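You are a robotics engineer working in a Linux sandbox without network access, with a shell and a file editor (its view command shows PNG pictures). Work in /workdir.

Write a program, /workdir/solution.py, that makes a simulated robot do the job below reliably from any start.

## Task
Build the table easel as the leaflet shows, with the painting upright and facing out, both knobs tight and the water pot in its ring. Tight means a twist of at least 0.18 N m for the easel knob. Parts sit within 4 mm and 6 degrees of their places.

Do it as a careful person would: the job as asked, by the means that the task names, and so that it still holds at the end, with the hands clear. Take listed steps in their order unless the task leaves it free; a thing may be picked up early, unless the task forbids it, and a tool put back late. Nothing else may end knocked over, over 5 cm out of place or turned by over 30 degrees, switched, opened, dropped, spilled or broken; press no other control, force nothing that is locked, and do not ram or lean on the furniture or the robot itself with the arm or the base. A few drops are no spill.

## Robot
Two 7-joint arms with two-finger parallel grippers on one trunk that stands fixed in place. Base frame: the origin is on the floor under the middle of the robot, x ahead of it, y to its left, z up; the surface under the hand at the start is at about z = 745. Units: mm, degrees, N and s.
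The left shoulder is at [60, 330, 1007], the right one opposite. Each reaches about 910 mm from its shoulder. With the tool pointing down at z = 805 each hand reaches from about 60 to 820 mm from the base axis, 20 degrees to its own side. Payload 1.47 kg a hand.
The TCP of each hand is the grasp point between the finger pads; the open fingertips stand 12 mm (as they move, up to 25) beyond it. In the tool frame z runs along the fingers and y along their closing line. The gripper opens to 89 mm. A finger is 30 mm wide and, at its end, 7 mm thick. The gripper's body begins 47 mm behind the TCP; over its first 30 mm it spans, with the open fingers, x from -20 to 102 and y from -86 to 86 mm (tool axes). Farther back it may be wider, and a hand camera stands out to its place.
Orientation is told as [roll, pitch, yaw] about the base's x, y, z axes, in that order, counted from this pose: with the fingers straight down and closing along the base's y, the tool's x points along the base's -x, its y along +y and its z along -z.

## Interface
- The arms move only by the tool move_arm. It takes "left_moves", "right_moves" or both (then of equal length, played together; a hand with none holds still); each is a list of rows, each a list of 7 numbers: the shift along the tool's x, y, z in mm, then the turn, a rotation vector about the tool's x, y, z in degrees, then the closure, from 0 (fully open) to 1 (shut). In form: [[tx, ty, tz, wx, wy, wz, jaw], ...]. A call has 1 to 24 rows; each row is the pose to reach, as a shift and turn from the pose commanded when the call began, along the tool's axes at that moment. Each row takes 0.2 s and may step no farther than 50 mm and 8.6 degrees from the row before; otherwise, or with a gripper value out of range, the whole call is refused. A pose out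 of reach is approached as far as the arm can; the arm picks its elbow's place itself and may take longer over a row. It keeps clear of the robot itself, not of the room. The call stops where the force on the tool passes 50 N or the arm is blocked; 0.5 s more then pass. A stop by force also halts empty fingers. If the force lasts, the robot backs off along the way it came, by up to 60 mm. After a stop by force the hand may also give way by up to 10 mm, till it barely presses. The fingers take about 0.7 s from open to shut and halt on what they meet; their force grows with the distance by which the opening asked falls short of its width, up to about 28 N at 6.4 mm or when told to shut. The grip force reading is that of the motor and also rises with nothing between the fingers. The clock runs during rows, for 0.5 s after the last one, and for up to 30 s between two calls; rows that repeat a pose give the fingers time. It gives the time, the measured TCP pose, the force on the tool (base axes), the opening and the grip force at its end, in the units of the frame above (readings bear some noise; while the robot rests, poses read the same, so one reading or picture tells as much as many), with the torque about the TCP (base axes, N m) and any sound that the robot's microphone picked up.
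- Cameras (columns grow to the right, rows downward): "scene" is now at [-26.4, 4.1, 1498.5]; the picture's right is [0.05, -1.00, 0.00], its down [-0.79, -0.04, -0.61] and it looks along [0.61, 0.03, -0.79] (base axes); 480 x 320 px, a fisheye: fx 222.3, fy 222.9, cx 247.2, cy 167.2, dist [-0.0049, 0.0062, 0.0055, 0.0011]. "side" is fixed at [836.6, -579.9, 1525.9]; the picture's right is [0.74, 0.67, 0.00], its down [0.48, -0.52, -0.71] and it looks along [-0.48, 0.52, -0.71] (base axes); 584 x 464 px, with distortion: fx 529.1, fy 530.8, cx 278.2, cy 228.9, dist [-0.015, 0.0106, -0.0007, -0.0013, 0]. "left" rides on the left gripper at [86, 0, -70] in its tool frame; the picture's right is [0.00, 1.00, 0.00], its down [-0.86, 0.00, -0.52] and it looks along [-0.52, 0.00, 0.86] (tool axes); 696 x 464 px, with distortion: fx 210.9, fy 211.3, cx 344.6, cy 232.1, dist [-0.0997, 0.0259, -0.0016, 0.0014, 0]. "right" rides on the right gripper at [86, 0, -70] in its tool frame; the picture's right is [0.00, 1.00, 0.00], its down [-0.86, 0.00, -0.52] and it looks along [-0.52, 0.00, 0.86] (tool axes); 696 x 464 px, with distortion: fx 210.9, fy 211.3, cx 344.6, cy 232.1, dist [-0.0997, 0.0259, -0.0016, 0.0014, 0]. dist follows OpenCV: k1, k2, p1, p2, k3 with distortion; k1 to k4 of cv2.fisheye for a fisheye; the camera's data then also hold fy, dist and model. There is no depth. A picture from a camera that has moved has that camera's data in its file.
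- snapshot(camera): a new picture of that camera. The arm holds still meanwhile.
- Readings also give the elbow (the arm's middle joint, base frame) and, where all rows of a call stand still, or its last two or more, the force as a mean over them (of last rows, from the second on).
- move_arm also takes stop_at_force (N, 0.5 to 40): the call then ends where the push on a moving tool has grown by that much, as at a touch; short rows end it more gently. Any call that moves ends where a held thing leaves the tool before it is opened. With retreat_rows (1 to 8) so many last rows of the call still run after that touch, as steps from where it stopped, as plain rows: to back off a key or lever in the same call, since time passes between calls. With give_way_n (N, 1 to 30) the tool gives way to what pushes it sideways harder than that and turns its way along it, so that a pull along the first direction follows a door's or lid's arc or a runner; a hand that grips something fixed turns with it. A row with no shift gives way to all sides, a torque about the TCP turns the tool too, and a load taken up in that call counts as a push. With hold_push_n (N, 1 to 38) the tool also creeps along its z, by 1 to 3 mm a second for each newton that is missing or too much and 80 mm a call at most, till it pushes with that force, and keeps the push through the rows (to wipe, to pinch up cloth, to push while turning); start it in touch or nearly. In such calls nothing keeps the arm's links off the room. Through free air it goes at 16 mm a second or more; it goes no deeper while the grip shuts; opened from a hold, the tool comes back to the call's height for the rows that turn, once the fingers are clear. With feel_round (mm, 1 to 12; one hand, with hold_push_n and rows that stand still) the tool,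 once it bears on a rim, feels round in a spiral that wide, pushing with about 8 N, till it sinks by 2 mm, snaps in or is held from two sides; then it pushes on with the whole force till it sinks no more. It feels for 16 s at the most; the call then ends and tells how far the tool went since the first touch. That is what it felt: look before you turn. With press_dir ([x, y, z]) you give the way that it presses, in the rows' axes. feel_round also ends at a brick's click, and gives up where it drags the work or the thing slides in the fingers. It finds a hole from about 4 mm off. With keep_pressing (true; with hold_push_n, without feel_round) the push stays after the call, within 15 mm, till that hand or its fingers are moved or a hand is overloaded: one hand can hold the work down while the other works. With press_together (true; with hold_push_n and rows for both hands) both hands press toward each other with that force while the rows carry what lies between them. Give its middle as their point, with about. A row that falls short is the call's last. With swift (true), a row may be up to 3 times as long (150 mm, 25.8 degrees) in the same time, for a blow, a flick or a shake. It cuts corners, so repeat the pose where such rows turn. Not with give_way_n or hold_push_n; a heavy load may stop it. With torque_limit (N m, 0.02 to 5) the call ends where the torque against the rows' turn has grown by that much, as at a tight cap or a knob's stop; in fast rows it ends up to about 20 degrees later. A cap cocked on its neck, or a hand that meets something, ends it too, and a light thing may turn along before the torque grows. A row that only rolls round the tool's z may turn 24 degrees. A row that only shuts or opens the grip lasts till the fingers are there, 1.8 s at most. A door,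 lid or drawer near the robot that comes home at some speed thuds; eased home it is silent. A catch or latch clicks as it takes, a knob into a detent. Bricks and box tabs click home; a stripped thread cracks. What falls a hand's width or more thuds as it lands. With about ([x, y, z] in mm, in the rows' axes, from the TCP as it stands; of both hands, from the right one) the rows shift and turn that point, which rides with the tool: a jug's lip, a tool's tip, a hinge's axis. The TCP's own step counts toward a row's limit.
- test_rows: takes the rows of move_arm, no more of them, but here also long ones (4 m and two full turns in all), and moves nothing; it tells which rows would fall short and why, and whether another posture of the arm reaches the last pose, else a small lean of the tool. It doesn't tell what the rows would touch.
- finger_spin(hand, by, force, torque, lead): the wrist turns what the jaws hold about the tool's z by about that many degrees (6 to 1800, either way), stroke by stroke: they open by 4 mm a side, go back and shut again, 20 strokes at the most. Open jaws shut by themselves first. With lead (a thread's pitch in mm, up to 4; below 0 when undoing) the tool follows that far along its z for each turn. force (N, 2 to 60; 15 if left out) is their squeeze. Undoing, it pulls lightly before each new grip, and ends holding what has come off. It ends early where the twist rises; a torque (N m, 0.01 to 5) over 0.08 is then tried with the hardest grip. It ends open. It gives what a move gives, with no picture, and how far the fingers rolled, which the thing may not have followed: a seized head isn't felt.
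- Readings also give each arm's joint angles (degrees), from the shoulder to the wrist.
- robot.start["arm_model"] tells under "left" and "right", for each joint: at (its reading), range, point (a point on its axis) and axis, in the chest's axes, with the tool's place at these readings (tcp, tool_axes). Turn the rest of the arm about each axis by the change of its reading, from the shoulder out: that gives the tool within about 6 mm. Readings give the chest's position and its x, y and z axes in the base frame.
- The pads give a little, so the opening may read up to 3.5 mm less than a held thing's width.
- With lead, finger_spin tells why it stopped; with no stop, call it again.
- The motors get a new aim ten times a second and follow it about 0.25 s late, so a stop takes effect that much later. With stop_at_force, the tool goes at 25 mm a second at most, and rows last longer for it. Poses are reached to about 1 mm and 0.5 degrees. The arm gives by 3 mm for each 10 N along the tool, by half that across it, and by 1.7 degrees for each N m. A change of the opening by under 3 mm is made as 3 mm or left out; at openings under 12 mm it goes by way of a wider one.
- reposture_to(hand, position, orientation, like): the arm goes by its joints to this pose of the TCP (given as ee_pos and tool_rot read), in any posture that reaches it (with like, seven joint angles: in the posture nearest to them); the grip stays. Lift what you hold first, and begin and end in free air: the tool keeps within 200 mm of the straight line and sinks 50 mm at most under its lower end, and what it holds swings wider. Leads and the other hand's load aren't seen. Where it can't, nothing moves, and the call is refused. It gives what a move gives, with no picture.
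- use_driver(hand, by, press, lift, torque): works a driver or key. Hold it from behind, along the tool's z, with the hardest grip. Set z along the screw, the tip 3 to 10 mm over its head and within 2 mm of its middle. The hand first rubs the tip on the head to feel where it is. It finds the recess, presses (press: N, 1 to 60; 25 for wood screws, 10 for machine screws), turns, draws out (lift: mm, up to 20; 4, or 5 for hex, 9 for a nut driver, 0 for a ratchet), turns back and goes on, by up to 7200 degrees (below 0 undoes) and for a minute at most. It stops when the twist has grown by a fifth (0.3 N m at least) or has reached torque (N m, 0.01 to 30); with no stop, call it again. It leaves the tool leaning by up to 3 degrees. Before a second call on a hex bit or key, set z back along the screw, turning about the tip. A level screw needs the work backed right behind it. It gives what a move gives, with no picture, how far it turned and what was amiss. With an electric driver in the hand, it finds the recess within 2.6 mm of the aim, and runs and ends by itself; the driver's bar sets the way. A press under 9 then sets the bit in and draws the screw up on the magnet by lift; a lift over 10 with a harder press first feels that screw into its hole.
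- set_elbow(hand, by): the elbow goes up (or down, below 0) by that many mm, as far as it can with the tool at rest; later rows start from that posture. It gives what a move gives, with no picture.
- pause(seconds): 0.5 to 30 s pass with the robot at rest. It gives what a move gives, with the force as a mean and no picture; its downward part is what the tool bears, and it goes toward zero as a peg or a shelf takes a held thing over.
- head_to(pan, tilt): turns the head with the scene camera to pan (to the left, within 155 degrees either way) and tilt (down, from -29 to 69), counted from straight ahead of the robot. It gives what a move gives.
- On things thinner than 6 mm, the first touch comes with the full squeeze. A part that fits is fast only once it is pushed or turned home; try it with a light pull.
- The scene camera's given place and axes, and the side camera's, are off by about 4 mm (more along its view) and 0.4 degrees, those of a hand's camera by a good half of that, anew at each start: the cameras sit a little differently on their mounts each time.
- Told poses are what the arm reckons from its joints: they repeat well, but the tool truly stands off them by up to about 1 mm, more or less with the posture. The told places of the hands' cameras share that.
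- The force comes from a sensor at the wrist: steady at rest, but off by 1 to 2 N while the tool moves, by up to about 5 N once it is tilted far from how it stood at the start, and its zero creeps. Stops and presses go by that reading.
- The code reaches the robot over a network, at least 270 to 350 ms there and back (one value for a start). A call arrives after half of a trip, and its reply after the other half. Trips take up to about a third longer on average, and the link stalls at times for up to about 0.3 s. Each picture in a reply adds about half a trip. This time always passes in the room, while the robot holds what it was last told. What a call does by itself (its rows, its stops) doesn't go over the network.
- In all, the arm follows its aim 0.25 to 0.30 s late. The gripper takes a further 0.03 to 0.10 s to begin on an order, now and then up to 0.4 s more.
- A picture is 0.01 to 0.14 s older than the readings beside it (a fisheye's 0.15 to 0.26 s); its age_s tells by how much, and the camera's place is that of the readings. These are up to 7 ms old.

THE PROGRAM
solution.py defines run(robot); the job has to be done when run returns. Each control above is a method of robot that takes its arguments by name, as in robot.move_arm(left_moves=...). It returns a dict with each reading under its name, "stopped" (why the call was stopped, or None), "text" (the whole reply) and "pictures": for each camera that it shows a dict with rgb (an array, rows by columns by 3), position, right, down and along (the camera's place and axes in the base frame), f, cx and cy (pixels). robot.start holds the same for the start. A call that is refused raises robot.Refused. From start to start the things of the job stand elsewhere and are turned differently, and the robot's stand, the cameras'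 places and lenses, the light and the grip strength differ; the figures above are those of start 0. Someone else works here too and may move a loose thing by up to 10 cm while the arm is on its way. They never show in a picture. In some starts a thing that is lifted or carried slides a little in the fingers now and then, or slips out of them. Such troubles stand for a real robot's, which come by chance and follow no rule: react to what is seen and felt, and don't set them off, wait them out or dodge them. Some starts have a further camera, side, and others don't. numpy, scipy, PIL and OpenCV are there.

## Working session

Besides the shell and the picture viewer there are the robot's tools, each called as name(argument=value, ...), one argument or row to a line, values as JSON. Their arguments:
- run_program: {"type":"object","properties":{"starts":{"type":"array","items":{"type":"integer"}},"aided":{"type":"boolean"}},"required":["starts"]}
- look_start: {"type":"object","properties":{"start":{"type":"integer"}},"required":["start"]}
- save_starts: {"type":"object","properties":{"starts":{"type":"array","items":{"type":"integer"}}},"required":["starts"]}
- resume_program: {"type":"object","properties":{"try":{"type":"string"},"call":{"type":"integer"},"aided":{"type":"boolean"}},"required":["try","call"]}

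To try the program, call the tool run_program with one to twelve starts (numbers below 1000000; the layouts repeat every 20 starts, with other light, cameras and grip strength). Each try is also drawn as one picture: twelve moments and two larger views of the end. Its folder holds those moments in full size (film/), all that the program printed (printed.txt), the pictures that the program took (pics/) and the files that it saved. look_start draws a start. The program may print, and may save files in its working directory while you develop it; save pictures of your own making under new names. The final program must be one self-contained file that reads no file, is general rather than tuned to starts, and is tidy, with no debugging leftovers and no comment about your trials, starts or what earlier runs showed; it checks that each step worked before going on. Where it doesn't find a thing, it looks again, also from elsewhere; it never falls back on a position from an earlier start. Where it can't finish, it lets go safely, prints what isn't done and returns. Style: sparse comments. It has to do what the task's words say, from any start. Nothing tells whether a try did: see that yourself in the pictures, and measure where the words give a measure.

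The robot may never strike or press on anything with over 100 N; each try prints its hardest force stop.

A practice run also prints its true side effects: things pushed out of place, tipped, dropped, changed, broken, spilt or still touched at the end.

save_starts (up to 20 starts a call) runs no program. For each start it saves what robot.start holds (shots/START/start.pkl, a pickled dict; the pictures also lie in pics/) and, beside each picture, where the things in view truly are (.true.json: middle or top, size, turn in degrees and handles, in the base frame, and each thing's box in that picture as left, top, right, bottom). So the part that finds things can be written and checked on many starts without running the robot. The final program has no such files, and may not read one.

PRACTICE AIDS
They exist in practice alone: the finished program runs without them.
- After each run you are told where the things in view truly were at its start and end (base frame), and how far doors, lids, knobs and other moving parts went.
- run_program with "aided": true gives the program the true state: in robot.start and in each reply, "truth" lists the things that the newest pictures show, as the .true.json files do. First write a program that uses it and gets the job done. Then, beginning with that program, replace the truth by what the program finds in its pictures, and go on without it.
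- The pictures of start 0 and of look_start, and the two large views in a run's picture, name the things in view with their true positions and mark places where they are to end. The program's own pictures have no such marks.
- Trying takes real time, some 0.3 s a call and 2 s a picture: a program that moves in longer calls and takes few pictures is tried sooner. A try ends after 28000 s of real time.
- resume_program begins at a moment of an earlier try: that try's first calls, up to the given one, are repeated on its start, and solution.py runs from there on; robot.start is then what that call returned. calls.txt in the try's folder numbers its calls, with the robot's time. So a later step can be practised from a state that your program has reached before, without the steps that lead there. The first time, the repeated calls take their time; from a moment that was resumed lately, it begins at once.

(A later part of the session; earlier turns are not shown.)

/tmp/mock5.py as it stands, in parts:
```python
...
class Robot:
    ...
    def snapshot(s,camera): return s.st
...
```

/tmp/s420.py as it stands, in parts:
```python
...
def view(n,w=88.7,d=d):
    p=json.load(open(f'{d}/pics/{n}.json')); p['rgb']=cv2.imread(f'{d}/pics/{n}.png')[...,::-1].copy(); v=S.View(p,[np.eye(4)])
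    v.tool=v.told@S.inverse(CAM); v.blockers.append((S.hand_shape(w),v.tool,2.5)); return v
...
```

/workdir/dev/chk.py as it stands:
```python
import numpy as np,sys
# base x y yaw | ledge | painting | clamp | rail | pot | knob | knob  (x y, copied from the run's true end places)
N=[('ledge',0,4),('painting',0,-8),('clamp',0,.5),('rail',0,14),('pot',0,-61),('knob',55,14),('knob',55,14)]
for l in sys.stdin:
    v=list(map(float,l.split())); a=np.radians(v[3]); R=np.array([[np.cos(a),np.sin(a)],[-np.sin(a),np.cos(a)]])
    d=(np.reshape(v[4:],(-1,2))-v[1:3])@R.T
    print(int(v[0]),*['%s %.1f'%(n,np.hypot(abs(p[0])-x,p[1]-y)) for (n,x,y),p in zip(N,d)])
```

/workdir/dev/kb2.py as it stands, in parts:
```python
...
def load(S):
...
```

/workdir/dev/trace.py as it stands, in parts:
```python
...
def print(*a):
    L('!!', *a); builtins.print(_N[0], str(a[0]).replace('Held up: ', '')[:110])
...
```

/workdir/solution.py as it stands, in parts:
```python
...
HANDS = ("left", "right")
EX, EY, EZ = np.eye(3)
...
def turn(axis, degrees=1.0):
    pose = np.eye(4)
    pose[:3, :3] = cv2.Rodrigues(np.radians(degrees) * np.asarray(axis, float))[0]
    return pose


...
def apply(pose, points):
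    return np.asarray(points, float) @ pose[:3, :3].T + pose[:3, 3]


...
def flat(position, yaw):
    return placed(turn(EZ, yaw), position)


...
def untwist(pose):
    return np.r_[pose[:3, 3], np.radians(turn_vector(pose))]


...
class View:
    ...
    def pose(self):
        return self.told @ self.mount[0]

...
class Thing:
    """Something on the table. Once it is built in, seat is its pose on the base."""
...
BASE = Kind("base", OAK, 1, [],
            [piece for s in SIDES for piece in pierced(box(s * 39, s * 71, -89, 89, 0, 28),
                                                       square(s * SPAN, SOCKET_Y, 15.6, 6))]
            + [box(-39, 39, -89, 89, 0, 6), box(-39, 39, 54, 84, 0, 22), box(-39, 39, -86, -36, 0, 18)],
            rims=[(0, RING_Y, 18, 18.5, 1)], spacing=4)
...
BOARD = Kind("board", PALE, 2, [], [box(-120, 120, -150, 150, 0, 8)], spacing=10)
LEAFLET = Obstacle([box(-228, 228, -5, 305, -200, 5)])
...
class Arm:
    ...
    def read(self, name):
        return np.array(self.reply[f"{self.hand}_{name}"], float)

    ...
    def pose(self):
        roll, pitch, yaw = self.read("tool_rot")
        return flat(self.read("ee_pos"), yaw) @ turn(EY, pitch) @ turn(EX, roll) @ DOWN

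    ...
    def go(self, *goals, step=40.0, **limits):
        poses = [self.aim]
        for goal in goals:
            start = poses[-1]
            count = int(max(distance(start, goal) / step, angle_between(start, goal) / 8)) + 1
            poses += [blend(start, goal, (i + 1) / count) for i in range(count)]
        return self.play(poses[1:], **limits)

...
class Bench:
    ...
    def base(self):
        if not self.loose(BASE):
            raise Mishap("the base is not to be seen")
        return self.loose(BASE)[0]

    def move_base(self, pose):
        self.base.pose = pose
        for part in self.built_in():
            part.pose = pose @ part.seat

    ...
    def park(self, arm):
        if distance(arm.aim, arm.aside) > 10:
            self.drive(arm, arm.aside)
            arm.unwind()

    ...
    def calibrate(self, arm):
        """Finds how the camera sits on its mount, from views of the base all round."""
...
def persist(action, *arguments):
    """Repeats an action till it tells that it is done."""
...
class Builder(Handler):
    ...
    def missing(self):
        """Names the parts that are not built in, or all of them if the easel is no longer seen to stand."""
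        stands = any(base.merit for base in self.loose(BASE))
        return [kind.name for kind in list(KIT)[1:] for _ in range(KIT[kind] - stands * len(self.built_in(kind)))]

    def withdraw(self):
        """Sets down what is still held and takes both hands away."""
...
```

run_program(
  starts=[441,443,445,448,450,452,456,460],
)

```text
start 441: the program ran to its end; ended at 1205 s after 613 calls; force stops 0; side effects: none; picture: runs/057_start441/film.png
truly, at the start (base frame, mm): easel base middle [447.0, -33.0, 759.0], turned -98.0 degrees; easel upright middle [508.0, 286.0, 872.0], turned -91.0 degrees; riser block middle [493.0, 381.0, 756.0], turned -97.0 degrees; easel upright middle [507.0, 216.0, 872.0], turned -91.0 degrees; riser block middle [319.0, 151.0, 764.0], turned 123.0 degrees; canvas ledge middle [398.0, 332.0, 765.0], turned -82.0 degrees; flower painting middle [492.0, -262.0, 813.0], turned -91.0 degrees; clamp bar middle [402.0, -261.0, 773.0], turned -91.0 degrees; head rail middle [272.0, 220.0, 766.0], turned -91.0 degrees; blue water pot middle [322.0, -217.0, 771.0], turned 143.0 degrees; easel knob middle [272.0, -421.0, 757.0], turned 152.0 degrees; easel knob middle [331.0, -416.0, 757.0], turned -159.0 degrees; easel fittings board middle [382.0, -261.0, 758.0], turned -91.0 degrees; easel parts board middle [392.0, 218.0, 761.0], turned -91.0 degrees; easel leaflet middle [752.0, 45.0, 878.0], turned -94.0 degrees
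truly, at the end (base frame, mm): easel base middle [446.0, -33.0, 759.0], turned -98.0 degrees; easel upright middle [468.0, 20.0, 870.0], turned 80.0 degrees; riser block middle [467.0, 20.0, 784.0], turned -99.0 degrees; easel upright middle [452.0, -89.0, 870.0], turned -98.0 degrees; riser block middle [452.0, -89.0, 784.0], turned -8.0 degrees; canvas ledge middle [450.0, -33.0, 807.0], turned -98.0 degrees; flower painting middle [437.0, -32.0, 867.0], turned -98.0 degrees; clamp bar middle [446.0, -33.0, 937.0], turned -98.0 degrees; head rail middle [460.0, -34.0, 972.0], turned -97.0 degrees; blue water pot middle [386.0, -25.0, 769.0], turned 1.0 degrees; easel knob middle [468.0, 20.0, 989.0], turned 70.0 degrees; easel knob middle [452.0, -89.0, 989.0], turned -40.0 degrees; yellow t-shirt middle [555.0, -586.0, 773.0], its own corners (two of the hem, then the upper outer ends) [[492.0, -568.0, 747.0], [521.0, -655.0, 747.0], [551.0, -682.0, 746.0], [511.0, -504.0, 746.0]], the middle of its top edge [655.0, -607.0, 747.0], 20% lying open; easel fittings board middle [382.0, -261.0, 758.0], turned -91.0 degrees
Held up: the riser slipped out of the fingers.
Held up: the riser slipped out of the fingers.
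A knob is tightened with 0.29 N m.
A knob is tightened with 0.28 N m.
The easel is built.

start 443: the program ran to its end; ended at 1149 s after 568 calls; force stops 0; side effects: none; picture: runs/057_start443/film.png
truly, at the start (base frame, mm): easel base middle [531.0, 23.0, 759.0], turned -99.0 degrees; easel upright middle [621.0, 335.0, 872.0], turned -95.0 degrees; riser block middle [505.0, 409.0, 761.0], turned 23.0 degrees; easel upright middle [616.0, 265.0, 872.0], turned -95.0 degrees; riser block middle [571.0, 262.0, 764.0], turned -163.0 degrees; canvas ledge middle [463.0, 278.0, 765.0], turned -95.0 degrees; flower painting middle [626.0, -206.0, 813.0], turned -90.0 degrees; clamp bar middle [537.0, -206.0, 773.0], turned -90.0 degrees; head rail middle [381.0, 285.0, 766.0], turned -95.0 degrees; blue water pot middle [459.0, -199.0, 771.0], turned -96.0 degrees; easel knob middle [704.0, -255.0, 757.0], turned 155.0 degrees; easel knob middle [387.0, -256.0, 765.0], turned -109.0 degrees; easel parts board middle [501.0, 275.0, 761.0], turned -95.0 degrees; easel fittings board middle [516.0, -206.0, 758.0], turned -90.0 degrees; easel leaflet middle [813.0, 37.0, 878.0], turned -86.0 degrees
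truly, at the end (base frame, mm): easel base middle [531.0, 23.0, 759.0], turned -99.0 degrees; easel upright middle [553.0, 75.0, 870.0], turned 80.0 degrees; riser block middle [553.0, 75.0, 784.0], turned 81.0 degrees; easel upright middle [537.0, -33.0, 870.0], turned -99.0 degrees; riser block middle [536.0, -34.0, 784.0], turned 81.0 degrees; canvas ledge middle [535.0, 22.0, 807.0], turned -99.0 degrees; flower painting middle [522.0, 24.0, 867.0], turned -98.0 degrees; clamp bar middle [531.0, 23.0, 937.0], turned -99.0 degrees; head rail middle [544.0, 21.0, 972.0], turned 82.0 degrees; blue water pot middle [471.0, 32.0, 769.0], turned -48.0 degrees; easel knob middle [553.0, 75.0, 989.0], turned -168.0 degrees; easel knob middle [537.0, -33.0, 989.0], turned 30.0 degrees
Held up: the fingers missed the riser.
A knob is tightened with 0.28 N m.
A knob is tightened with 0.26 N m.
The easel is built.

start 445: the program ran to its end; ended at 1117 s after 573 calls; force stops 0; side effects: none; picture: runs/057_start445/film.png
truly, at the start (base frame, mm): easel base middle [526.0, -74.0, 759.0], turned -96.0 degrees; easel upright middle [625.0, 240.0, 872.0], turned -90.0 degrees; riser block middle [599.0, 303.0, 761.0], turned -80.0 degrees; easel upright middle [625.0, 170.0, 872.0], turned -90.0 degrees; riser block middle [555.0, 150.0, 764.0], turned -90.0 degrees; canvas ledge middle [472.0, 170.0, 765.0], turned -90.0 degrees; flower painting middle [629.0, -305.0, 813.0], turned -90.0 degrees; clamp bar middle [540.0, -305.0, 773.0], turned -90.0 degrees; head rail middle [390.0, 170.0, 766.0], turned -90.0 degrees; blue water pot middle [475.0, -261.0, 771.0], turned 101.0 degrees; easel knob middle [336.0, -373.0, 757.0], turned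 178.0 degrees; easel knob middle [560.0, -456.0, 757.0], turned -173.0 degrees; easel parts board middle [510.0, 170.0, 761.0], turned -90.0 degrees; easel fittings board middle [519.0, -306.0, 758.0], turned -90.0 degrees
truly, at the end (base frame, mm): easel base middle [526.0, -73.0, 759.0], turned -97.0 degrees; easel upright middle [546.0, -20.0, 870.0], turned -98.0 degrees; riser block middle [545.0, -20.0, 784.0], turned 174.0 degrees; easel upright middle [533.0, -129.0, 870.0], turned -7.0 degrees; riser block middle [533.0, -129.0, 784.0], turned -7.0 degrees; canvas ledge middle [529.0, -74.0, 807.0], turned -97.0 degrees; flower painting middle [518.0, -72.0, 867.0], turned -97.0 degrees; clamp bar middle [526.0, -73.0, 937.0], turned -97.0 degrees; head rail middle [540.0, -75.0, 972.0], turned 85.0 degrees; blue water pot middle [466.0, -66.0, 769.0], turned 2.0 degrees; easel knob middle [534.0, -129.0, 989.0], turned 116.0 degrees; easel knob middle [546.0, -20.0, 989.0], turned 4.0 degrees
A knob is tightened with 0.24 N m.
A knob is tightened with 0.24 N m.
The easel is built.

start 448: the program ran to its end; ended at 1027 s after 529 calls; force stops 0; side effects: none; picture: runs/057_start448/film.png
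truly, at the start (base frame, mm): easel base middle [399.0, -72.0, 759.0], turned 103.0 degrees; easel upright middle [575.0, 240.0, 872.0], turned -90.0 degrees; riser block middle [565.0, 300.0, 761.0], turned 76.0 degrees; easel upright middle [575.0, 170.0, 872.0], turned -90.0 degrees; riser block middle [388.0, 115.0, 764.0], turned 99.0 degrees; canvas ledge middle [419.0, 240.0, 765.0], turned -82.0 degrees; flower painting middle [570.0, -310.0, 813.0], turned -90.0 degrees; clamp bar middle [481.0, -310.0, 773.0], turned -90.0 degrees; head rail middle [340.0, 170.0, 766.0], turned -90.0 degrees; blue water pot middle [374.0, -256.0, 771.0], turned -170.0 degrees; easel knob middle [291.0, -338.0, 757.0], turned 11.0 degrees; easel knob middle [513.0, -459.0, 757.0], turned 61.0 degrees; easel fittings board middle [460.0, -310.0, 758.0], turned -90.0 degrees; easel parts board middle [460.0, 170.0, 761.0], turned -90.0 degrees; yellow t-shirt middle [605.0, -636.0, 773.0], its own corners (two of the hem, then the upper outer ends) [[542.0, -618.0, 747.0], [571.0, -705.0, 747.0], [601.0, -732.0, 746.0], [561.0, -553.0, 746.0]], the middle of its top edge [705.0, -657.0, 747.0], 20% lying open
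truly, at the end (base frame, mm): easel base middle [399.0, -71.0, 759.0], turned 104.0 degrees; easel upright middle [372.0, -21.0, 870.0], turned 102.0 degrees; riser block middle [372.0, -21.0, 784.0], turned -77.0 degrees; easel upright middle [398.0, -128.0, 870.0], turned 103.0 degrees; riser block middle [399.0, -128.0, 784.0], turned 14.0 degrees; canvas ledge middle [395.0, -72.0, 807.0], turned 104.0 degrees; flower painting middle [408.0, -70.0, 867.0], turned 104.0 degrees; clamp bar middle [398.0, -72.0, 937.0], turned 104.0 degrees; head rail middle [384.0, -74.0, 972.0], turned -76.0 degrees; blue water pot middle [458.0, -57.0, 769.0], turned -64.0 degrees; easel knob middle [398.0, -128.0, 989.0], turned -76.0 degrees; easel knob middle [372.0, -21.0, 989.0], turned -82.0 degrees; easel fittings board middle [460.0, -310.0, 758.0], turned -90.0 degrees
A knob is tightened with 0.26 N m.
A knob is tightened with 0.30 N m.
The easel is built.

start 450: the program ran to its end; ended at 1095 s after 540 calls; force stops 0; side effects: none; picture: runs/057_start450/film.png
truly, at the start (base frame, mm): easel base middle [428.0, 86.0, 759.0], turned 119.0 degrees; easel upright middle [532.0, 405.0, 872.0], turned -94.0 degrees; riser block middle [465.0, 474.0, 760.0], turned 83.0 degrees; easel upright middle [527.0, 336.0, 872.0], turned -94.0 degrees; riser block middle [512.0, 283.0, 764.0], turned -7.0 degrees; canvas ledge middle [374.0, 347.0, 765.0], turned -94.0 degrees; flower painting middle [520.0, -160.0, 813.0], turned -90.0 degrees; clamp bar middle [431.0, -160.0, 773.0], turned -90.0 degrees; head rail middle [293.0, 353.0, 766.0], turned -94.0 degrees; blue water pot middle [355.0, -137.0, 771.0], turned 48.0 degrees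; easel knob middle [377.0, -310.0, 757.0], turned 68.0 degrees; easel knob middle [221.0, -243.0, 757.0], turned -89.0 degrees; easel fittings board middle [410.0, -160.0, 758.0], turned -90.0 degrees; easel parts board middle [412.0, 344.0, 761.0], turned -94.0 degrees
truly, at the end (base frame, mm): easel base middle [428.0, 86.0, 759.0], turned 118.0 degrees; easel upright middle [389.0, 128.0, 870.0], turned -63.0 degrees; riser block middle [390.0, 128.0, 784.0], turned -62.0 degrees; easel upright middle [442.0, 31.0, 870.0], turned -62.0 degrees; riser block middle [442.0, 31.0, 784.0], turned 28.0 degrees; canvas ledge middle [425.0, 84.0, 807.0], turned 118.0 degrees; flower painting middle [435.0, 91.0, 867.0], turned 119.0 degrees; clamp bar middle [427.0, 86.0, 937.0], turned 118.0 degrees; head rail middle [415.0, 79.0, 972.0], turned -61.0 degrees; blue water pot middle [482.0, 116.0, 769.0], turned -111.0 degrees; easel knob middle [441.0, 31.0, 989.0], turned 73.0 degrees; easel knob middle [389.0, 127.0, 989.0], turned 97.0 degrees; easel parts board middle [412.0, 344.0, 761.0], turned -94.0 degrees; yellow t-shirt middle [555.0, -486.0, 773.0], its own corners (two of the hem, then the upper outer ends) [[492.0, -468.0, 747.0], [521.0, -555.0, 747.0], [551.0, -582.0, 746.0], [511.0, -404.0, 746.0]], the middle of its top edge [655.0, -507.0, 747.0], 20% lying open
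A knob is tightened with 0.27 N m.
A knob is tightened with 0.27 N m.
The easel is built.

start 452: the program ran to its end; ended at 1036 s after 532 calls; force stops 0; side effects: none; picture: runs/057_start452/film.png
truly, at the start (base frame, mm): easel base middle [509.0, 68.0, 759.0], turned -78.0 degrees; easel upright middle [625.0, 390.0, 872.0], turned -90.0 degrees; riser block middle [560.0, 470.0, 756.0], turned -8.0 degrees; easel upright middle [625.0, 320.0, 872.0], turned -90.0 degrees; riser block middle [617.0, 243.0, 764.0], turned 1.0 degrees; canvas ledge middle [472.0, 320.0, 765.0], turned -90.0 degrees; flower painting middle [620.0, -160.0, 813.0], turned -90.0 degrees; clamp bar middle [528.0, -287.0, 766.0], turned -65.0 degrees; head rail middle [390.0, 320.0, 766.0], turned -90.0 degrees; blue water pot middle [539.0, -155.0, 771.0], turned 107.0 degrees; easel knob middle [370.0, -234.0, 765.0], turned 177.0 degrees; easel knob middle [425.0, -240.0, 765.0], turned -90.0 degrees; easel fittings board middle [510.0, -160.0, 758.0], turned -90.0 degrees; easel parts board middle [510.0, 320.0, 761.0], turned -90.0 degrees
truly, at the end (base frame, mm): easel base middle [506.0, 70.0, 759.0], turned -78.0 degrees; easel upright middle [508.0, 127.0, 870.0], turned 100.0 degrees; riser block middle [508.0, 127.0, 784.0], turned -168.0 degrees; easel upright middle [531.0, 19.0, 870.0], turned -78.0 degrees; riser block middle [531.0, 19.0, 784.0], turned -78.0 degrees; canvas ledge middle [510.0, 71.0, 807.0], turned -78.0 degrees; flower painting middle [498.0, 69.0, 867.0], turned -78.0 degrees; clamp bar middle [507.0, 70.0, 937.0], turned -78.0 degrees; head rail middle [520.0, 73.0, 972.0], turned 102.0 degrees; blue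 water pot middle [447.0, 57.0, 769.0], turned 124.0 degrees; easel knob middle [508.0, 127.0, 989.0], turned 99.0 degrees; easel knob middle [531.0, 20.0, 989.0], turned -176.0 degrees
Held up: the fingers missed the riser.
A knob is tightened with 0.28 N m.
A knob is tightened with 0.28 N m.
The easel is built.

start 456: the program ran to its end; ended at 1089 s after 565 calls; force stops 0; side effects: none; picture: runs/057_start456/film.png
truly, at the start (base frame, mm): easel base middle [460.0, -89.0, 759.0], turned -92.0 degrees; easel upright middle [575.0, 240.0, 872.0], turned -90.0 degrees; riser block middle [528.0, 334.0, 756.0], turned 38.0 degrees; easel upright middle [575.0, 170.0, 872.0], turned -90.0 degrees; riser block middle [484.0, 108.0, 764.0], turned -5.0 degrees; canvas ledge middle [422.0, 170.0, 765.0], turned -90.0 degrees; flower painting middle [570.0, -310.0, 813.0], turned -90.0 degrees; clamp bar middle [481.0, -310.0, 773.0], turned -90.0 degrees; head rail middle [340.0, 170.0, 766.0], turned -90.0 degrees; blue water pot middle [326.0, -237.0, 771.0], turned 24.0 degrees; easel knob middle [644.0, -346.0, 757.0], turned -143.0 degrees; easel knob middle [460.0, -451.0, 759.0], turned -159.0 degrees; easel parts board middle [460.0, 170.0, 761.0], turned -90.0 degrees; easel fittings board middle [460.0, -310.0, 758.0], turned -90.0 degrees
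truly, at the end (base frame, mm): easel base middle [460.0, -89.0, 759.0], turned -92.0 degrees; easel upright middle [476.0, -34.0, 870.0], turned -94.0 degrees; riser block middle [476.0, -34.0, 784.0], turned -3.0 degrees; easel upright middle [472.0, -144.0, 870.0], turned -3.0 degrees; riser block middle [471.0, -144.0, 784.0], turned -92.0 degrees; canvas ledge middle [463.0, -89.0, 807.0], turned -92.0 degrees; flower painting middle [452.0, -89.0, 867.0], turned -92.0 degrees; clamp bar middle [460.0, -89.0, 937.0], turned -92.0 degrees; head rail middle [473.0, -89.0, 972.0], turned -92.0 degrees; blue water pot middle [399.0, -87.0, 769.0], turned 56.0 degrees; easel knob middle [472.0, -144.0, 989.0], turned -43.0 degrees; easel knob middle [476.0, -34.0, 989.0], turned 47.0 degrees; easel fittings board middle [460.0, -309.0, 758.0], turned -90.0 degrees
Held up: the fingers missed the clamp bar.
A knob is tightened with 0.26 N m.
A knob is tightened with 0.26 N m.
The easel is built.

start 460: the program ran to its end; ended at 1077 s after 518 calls; force stops 0; side effects: none; picture: runs/057_start460/film.png
truly, at the start (base frame, mm): easel base middle [444.0, -14.0, 759.0], turned 176.0 degrees; easel upright middle [525.0, 290.0, 872.0], turned -90.0 degrees; riser block middle [524.0, 339.0, 764.0], turned -116.0 degrees; easel upright middle [525.0, 220.0, 872.0], turned -90.0 degrees; riser block middle [500.0, 145.0, 764.0], turned -39.0 degrees; canvas ledge middle [408.0, 277.0, 765.0], turned -180.0 degrees; flower painting middle [520.0, -260.0, 813.0], turned -90.0 degrees; clamp bar middle [403.0, -378.0, 767.0], turned 86.0 degrees; head rail middle [290.0, 221.0, 766.0], turned -90.0 degrees; blue water pot middle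 [367.0, -207.0, 771.0], turned 101.0 degrees; easel knob middle [489.0, -377.0, 765.0], turned -10.0 degrees; easel knob middle [272.0, -422.0, 757.0], turned -166.0 degrees; easel fittings board middle [410.0, -260.0, 758.0], turned -90.0 degrees; easel parts board middle [410.0, 221.0, 761.0], turned -90.0 degrees
truly, at the end (base frame, mm): easel base middle [444.0, -14.0, 759.0], turned 175.0 degrees; easel upright middle [498.0, -32.0, 870.0], turned 174.0 degrees; riser block middle [498.0, -32.0, 784.0], turned -5.0 degrees; easel upright middle [388.0, -24.0, 870.0], turned 174.0 degrees; riser block middle [388.0, -23.0, 784.0], turned -95.0 degrees; canvas ledge middle [444.0, -18.0, 807.0], turned 175.0 degrees; flower painting middle [444.0, -5.0, 867.0], turned 175.0 degrees; clamp bar middle [444.0, -14.0, 937.0], turned 175.0 degrees; head rail middle [444.0, -27.0, 972.0], turned -4.0 degrees; blue water pot middle [448.0, 48.0, 769.0], turned -131.0 degrees; easel knob middle [388.0, -24.0, 989.0], turned -72.0 degrees; easel knob middle [498.0, -32.0, 989.0], turned 150.0 degrees; yellow t-shirt middle [555.0, -586.0, 773.0], its own corners (two of the hem, then the upper outer ends) [[492.0, -568.0, 747.0], [521.0, -655.0, 747.0], [551.0, -682.0, 746.0], [511.0, -504.0, 746.0]], the middle of its top edge [655.0, -607.0, 747.0], 20% lying open; easel fittings board middle [410.0, -260.0, 758.0], turned -90.0 degrees
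Held up: the fingers missed the riser.
A knob is tightened with 0.27 N m.
A knob is tightened with 0.29 N m.
The easel is built.
```

```bash
cd /workdir; python3 dev/chk.py <<'E'
441 446 -33 -98 450 -33 437 -32 446 -33 460 -34 386 -25 468 20 452 -89
443 531 23 -99 535 22 522 24 531 23 544 21 471 32 553 75 537 -33
445 526 -73 -97 529 -74 518 -72 526 -73 540 -75 466 -66 534 -129 546 -20
448 399 -71 104 395 -72 408 -70 398 -72 384 -74 458 -57 398 -128 372 -21
450 428 86 118 425 84 435 91 427 86 415 79 482 116 441 31 389 127
452 506 70 -78 510 71 498 69 507 70 520 73 447 57 508 127 531 20
456 460 -89 -92 463 -89 452 -89 460 -89 473 -89 399 -87 472 -144 476 -34
460 444 -14 175 444 -18 444 -5 444 -14 444 -27 448 48 388 -24 498 -32
E
python3 - <<'E'
import pickle,json,sys,numpy as np
sys.argv=sys.argv[:1]; sys.path.insert(0,'/tmp')
from s420 import *
m=pickle.load(open('/workdir/shots/0/start.pkl','rb'))['arm_model']
back=view('644_left',54).tool
open('/workdir/solution.py','w').write(open('/workdir/dev/final_v10.py').read()+f'''

def run(robot):
    cv2.setNumThreads(1)
    robot.start["arm_model"] = {json.loads(json.dumps(m,default=lambda a:a.tolist()))!r}
    robot.start["pictures"] = {{hand: robot.snapshot(camera=hand)["pictures"][hand] for hand in HANDS}}
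    b = Builder(robot)
    arm = b.arms[0]
    arm.opening = 54
    arm.go(np.array({back.tolist()!r}), step=6)
    b.parts = [Thing(BASE, flat([444, -14, 745], 176), 0.6)]
    b.boards = [Thing(BOARD, flat([410, y, 745], 0)) for y in (221, -260)]
    b.fixtures = [Thing(LEAFLET, flat([640, -92, 745], -82) @ turn(EX, 62))]
    b.spots = [apply(board.pose, [x, y, 8]) for board in b.boards for x in range(-80, 81, 40) for y in (-62, 62)]
    steps = b.steps()
    for step in steps[:10]:
        part = Thing(step.kind, b.base.pose @ step.seat, 0.6)
        part.seat = step.seat
        b.parts.append(part)
    try:
        b.park(arm)
        for any_arm in b.arms:
            b.calibrate(any_arm)
            print("mount", untwist(any_arm.mount[0]).round(3), b.base.pose[:3, 3].round(1))
        b.move_base(b.base.pose)
        persist(b.attempt, steps[10])
        print("The easel is built.")
    except (Defeat, Mishap) as trouble:
        print("Stopped", trouble, b.missing())
    finally:
        b.withdraw()
''')
E
python3 -m py_compile solution.py
```

```text
441 ledge 0.6 painting 1.1 clamp 0.5 rail 1.0 pot 0.6 knob 0.7 knob 0.5
443 ledge 0.4 painting 1.1 clamp 0.5 rail 0.8 pot 0.6 knob 0.5 knob 0.9
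445 ledge 1.1 painting 0.1 clamp 0.5 rail 0.3 pot 0.7 knob 0.9 knob 0.6
448 ledge 0.1 painting 1.6 clamp 1.0 rail 1.5 pot 0.8 knob 0.8 knob 0.1
450 ledge 0.5 painting 1.2 clamp 0.6 rail 0.8 pot 1.4 knob 0.5 knob 1.3
452 ledge 0.2 painting 0.7 clamp 0.5 rail 0.3 pot 0.7 knob 0.4 knob 0.9
456 ledge 1.0 painting 0.3 clamp 0.5 rail 1.1 pot 0.1 knob 0.5 knob 0.5
460 ledge 0.3 painting 1.2 clamp 0.5 rail 1.5 pot 1.8 knob 0.8 knob 0.9
```

resume_program(
  try="054_start420",
  call=594,
)

```text
start 420: the program ran to its end; ended at 1819 s after 213 calls; force stops 0; side effects: none; picture: runs/058_start420/film.png
truly, at the start (base frame, mm): easel base middle [444.0, -14.0, 759.0], turned 176.0 degrees; easel upright middle [525.0, 290.0, 872.0], turned -90.0 degrees; riser block middle [524.0, 339.0, 764.0], turned -116.0 degrees; easel upright middle [525.0, 220.0, 872.0], turned -90.0 degrees; riser block middle [500.0, 145.0, 764.0], turned -39.0 degrees; canvas ledge middle [408.0, 277.0, 765.0], turned -180.0 degrees; flower painting middle [520.0, -260.0, 813.0], turned -90.0 degrees; clamp bar middle [403.0, -378.0, 767.0], turned 86.0 degrees; head rail middle [290.0, 221.0, 766.0], turned -90.0 degrees; blue water pot middle [367.0, -207.0, 771.0], turned 101.0 degrees; easel knob middle [489.0, -377.0, 765.0], turned -10.0 degrees; easel knob middle [272.0, -422.0, 757.0], turned -166.0 degrees; easel parts board middle [410.0, 221.0, 761.0], turned -90.0 degrees; easel fittings board middle [410.0, -260.0, 758.0], turned -90.0 degrees; easel leaflet middle [706.0, -83.0, 878.0], turned -82.0 degrees
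truly, at the end (base frame, mm): easel base middle [446.0, -14.0, 759.0], turned 174.0 degrees; easel upright middle [501.0, -33.0, 870.0], turned -97.0 degrees; riser block middle [500.0, -33.0, 784.0], turned -95.0 degrees; easel upright middle [392.0, -23.0, 871.0], turned 174.0 degrees; riser block middle [390.0, -22.0, 784.0], turned 85.0 degrees; canvas ledge middle [446.0, -18.0, 807.0], turned 175.0 degrees; flower painting middle [447.0, -5.0, 867.0], turned 175.0 degrees; clamp bar middle [449.0, -15.0, 937.0], turned 175.0 degrees; head rail middle [448.0, -28.0, 973.0], turned -5.0 degrees; blue water pot middle [451.0, 47.0, 769.0], turned 48.0 degrees; easel knob middle [393.0, -23.0, 991.0], turned -62.0 degrees; easel knob middle [502.0, -34.0, 989.0], turned 168.0 degrees; yellow t-shirt middle [555.0, -586.0, 773.0], its own corners (two of the hem, then the upper outer ends) [[492.0, -568.0, 747.0], [521.0, -655.0, 747.0], [551.0, -682.0, 746.0], [511.0, -504.0, 746.0]], the middle of its top edge [655.0, -607.0, 747.0], 20% lying open; easel fittings board middle [410.0, -260.0, 758.0], turned -90.0 degrees
mount [ 2.376e+00  1.548e+00  2.611e+00  2.000e-03 -1.000e-03 -5.000e-03] [443.8 -13.4 749.9]
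mount [-1.593  3.567  4.168  0.008  0.006  0.01 ] [443.4 -13.5 744.4]
Held up: the water pot has moved.
Held up: the water pot has moved.
Held up: the fingers missed the water pot.
Held up: the water pot has moved.
Held up: the fingers missed the water pot.
Held up: the water pot has moved.
Held up: the water pot has moved.
Held up: the water pot has moved.
Held up: the water pot has moved.
Held up: the water pot has moved.
Held up: the water pot has moved.
The easel is built.
```

```bash
cd /workdir; cp dev/final_v10.py solution.py
```

```text
(no output)
```

```bash
cd /workdir; cmp solution.py dev/final_v10.py && echo same; python3 - <<'E'
import json,glob,numpy as np
for f in sorted(glob.glob('/workdir/runs/058_start420/pics/*.json')):
    j=json.load(open(f))
    if j['position'][2]<985: print(f.split('/')[-1][:-5], [round(x) for x in j['position']], np.round(j['along'],2).tolist())
E
```

```text
same
649_left [379, -36, 902] [-0.14, 0.5, -0.86]
709_right [292, 156, 887] [0.34, -0.7, -0.63]
722_right [261, 146, 875] [0.54, -0.59, -0.6]
731_left [300, -62, 908] [0.26, 0.62, -0.74]
748_right [262, 131, 882] [0.55, -0.53, -0.65]
756_right [284, 149, 898] [0.39, -0.63, -0.67]
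773_right [265, 126, 898] [0.46, -0.49, -0.74]
787_right [261, 133, 909] [0.18, -0.53, -0.83]
791_right [279, 130, 845] [0.17, -0.54, -0.83]
793_right [279, 130, 895] [0.17, -0.54, -0.83]
795_right [326, -124, 908] [0.26, -0.45, -0.86]
810_right [499, -250, 884] [-0.77, 0.3, -0.56]
818_right [270, -98, 885] [0.59, -0.59, -0.56]
826_right [285, -91, 888] [0.51, -0.63, -0.58]
832_right [386, -335, 885] [-0.11, 0.82, -0.56]
839_right [274, -96, 884] [0.57, -0.6, -0.56]
847_right [270, -98, 884] [0.59, -0.59, -0.56]
851_right [289, -119, 828] [0.59, -0.59, -0.56]
853_right [290, -119, 877] [0.59, -0.59, -0.56]
855_right [486, 184, 859] [0.14, -0.82, -0.56]
857_right [430, 156, 870] [0.14, -0.82, -0.56]
863_right [432, 157, 901] [0.13, -0.82, -0.56]
865_right [439, 226, 901] [0.13, -0.82, -0.56]
```

View /workdir/runs/058_start420/film.png

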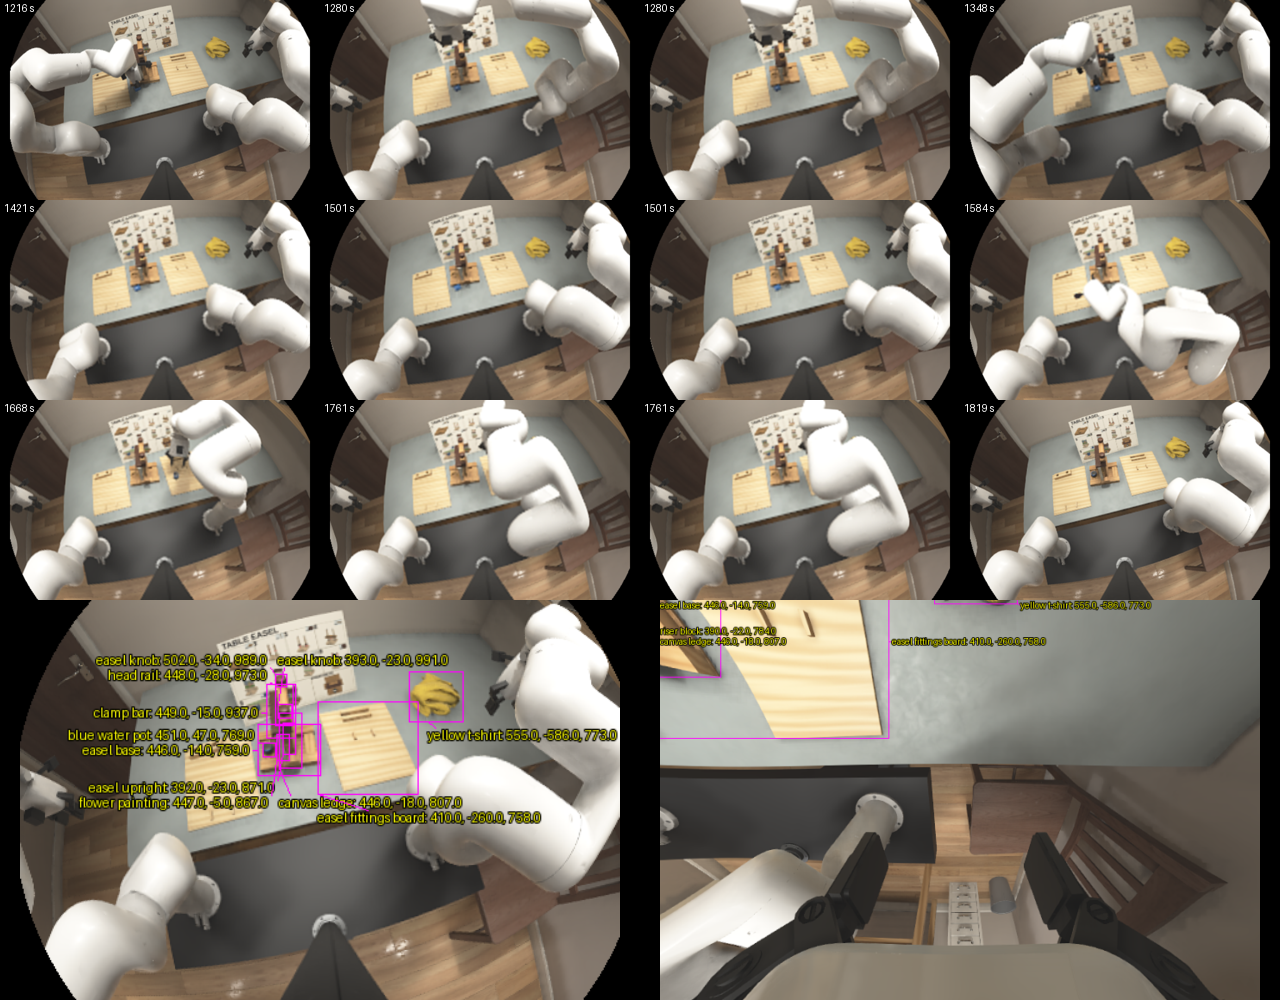

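```bash
cd /workdir; cmp solution.py runs/057_start460/solution.py && cmp solution.py runs/056_start433/solution.py && echo "identical to the tested build"; python3 -m py_compile solution.py && echo compiles; grep -nE "open\(|pickle|imread|imwrite|np\.load|np\.save|truth|/workdir|/tmp" solution.py; grep -c "^def run" solution.py; grep -n "#" solution.py | cut -c1-130; cat runs/056_*/printed.txt runs/057_*/printed.txt | sort | uniq -c
```

```text
identical to the tested build
compiles
1
17:# ---------------------------------------------------------------- geometry (4 x 4 poses, mm, degrees)
132:# ---------------------------------------------------------------- shapes
288:# ---------------------------------------------------------------- pictures and edge fitting
487:# ---------------------------------------------------------------- the kit (origins on the underside, front is -y)
593:# ---------------------------------------------------------------- finding things on the table
631:        # A knob's outline is much the same any way up; its bush tells how it lies.
881:# ---------------------------------------------------------------- the arms
1077:        # A long part that has been shifted along its length still matches with its long edges.
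1117:# ---------------------------------------------------------------- the table and the ways across it
1435:# ---------------------------------------------------------------- picking up and setting down
1692:# ---------------------------------------------------------------- the leaflet's steps
1925:            # Fingers that slip on a seated knob still tighten it a little with each brisk stroke.
      2 A knob is tightened with 0.24 N m.
      3 A knob is tightened with 0.25 N m.
      8 A knob is tightened with 0.26 N m.
     10 A knob is tightened with 0.27 N m.
      4 A knob is tightened with 0.28 N m.
      4 A knob is tightened with 0.29 N m.
      1 A knob is tightened with 0.30 N m.
      1 Held up: the fingers missed the clamp bar.
      5 Held up: the fingers missed the riser.
      1 Held up: the fingers missed the water pot.
      2 Held up: the riser slipped out of the fingers.
      1 Held up: the water pot slipped out of the fingers.
     16 The easel is built.
```

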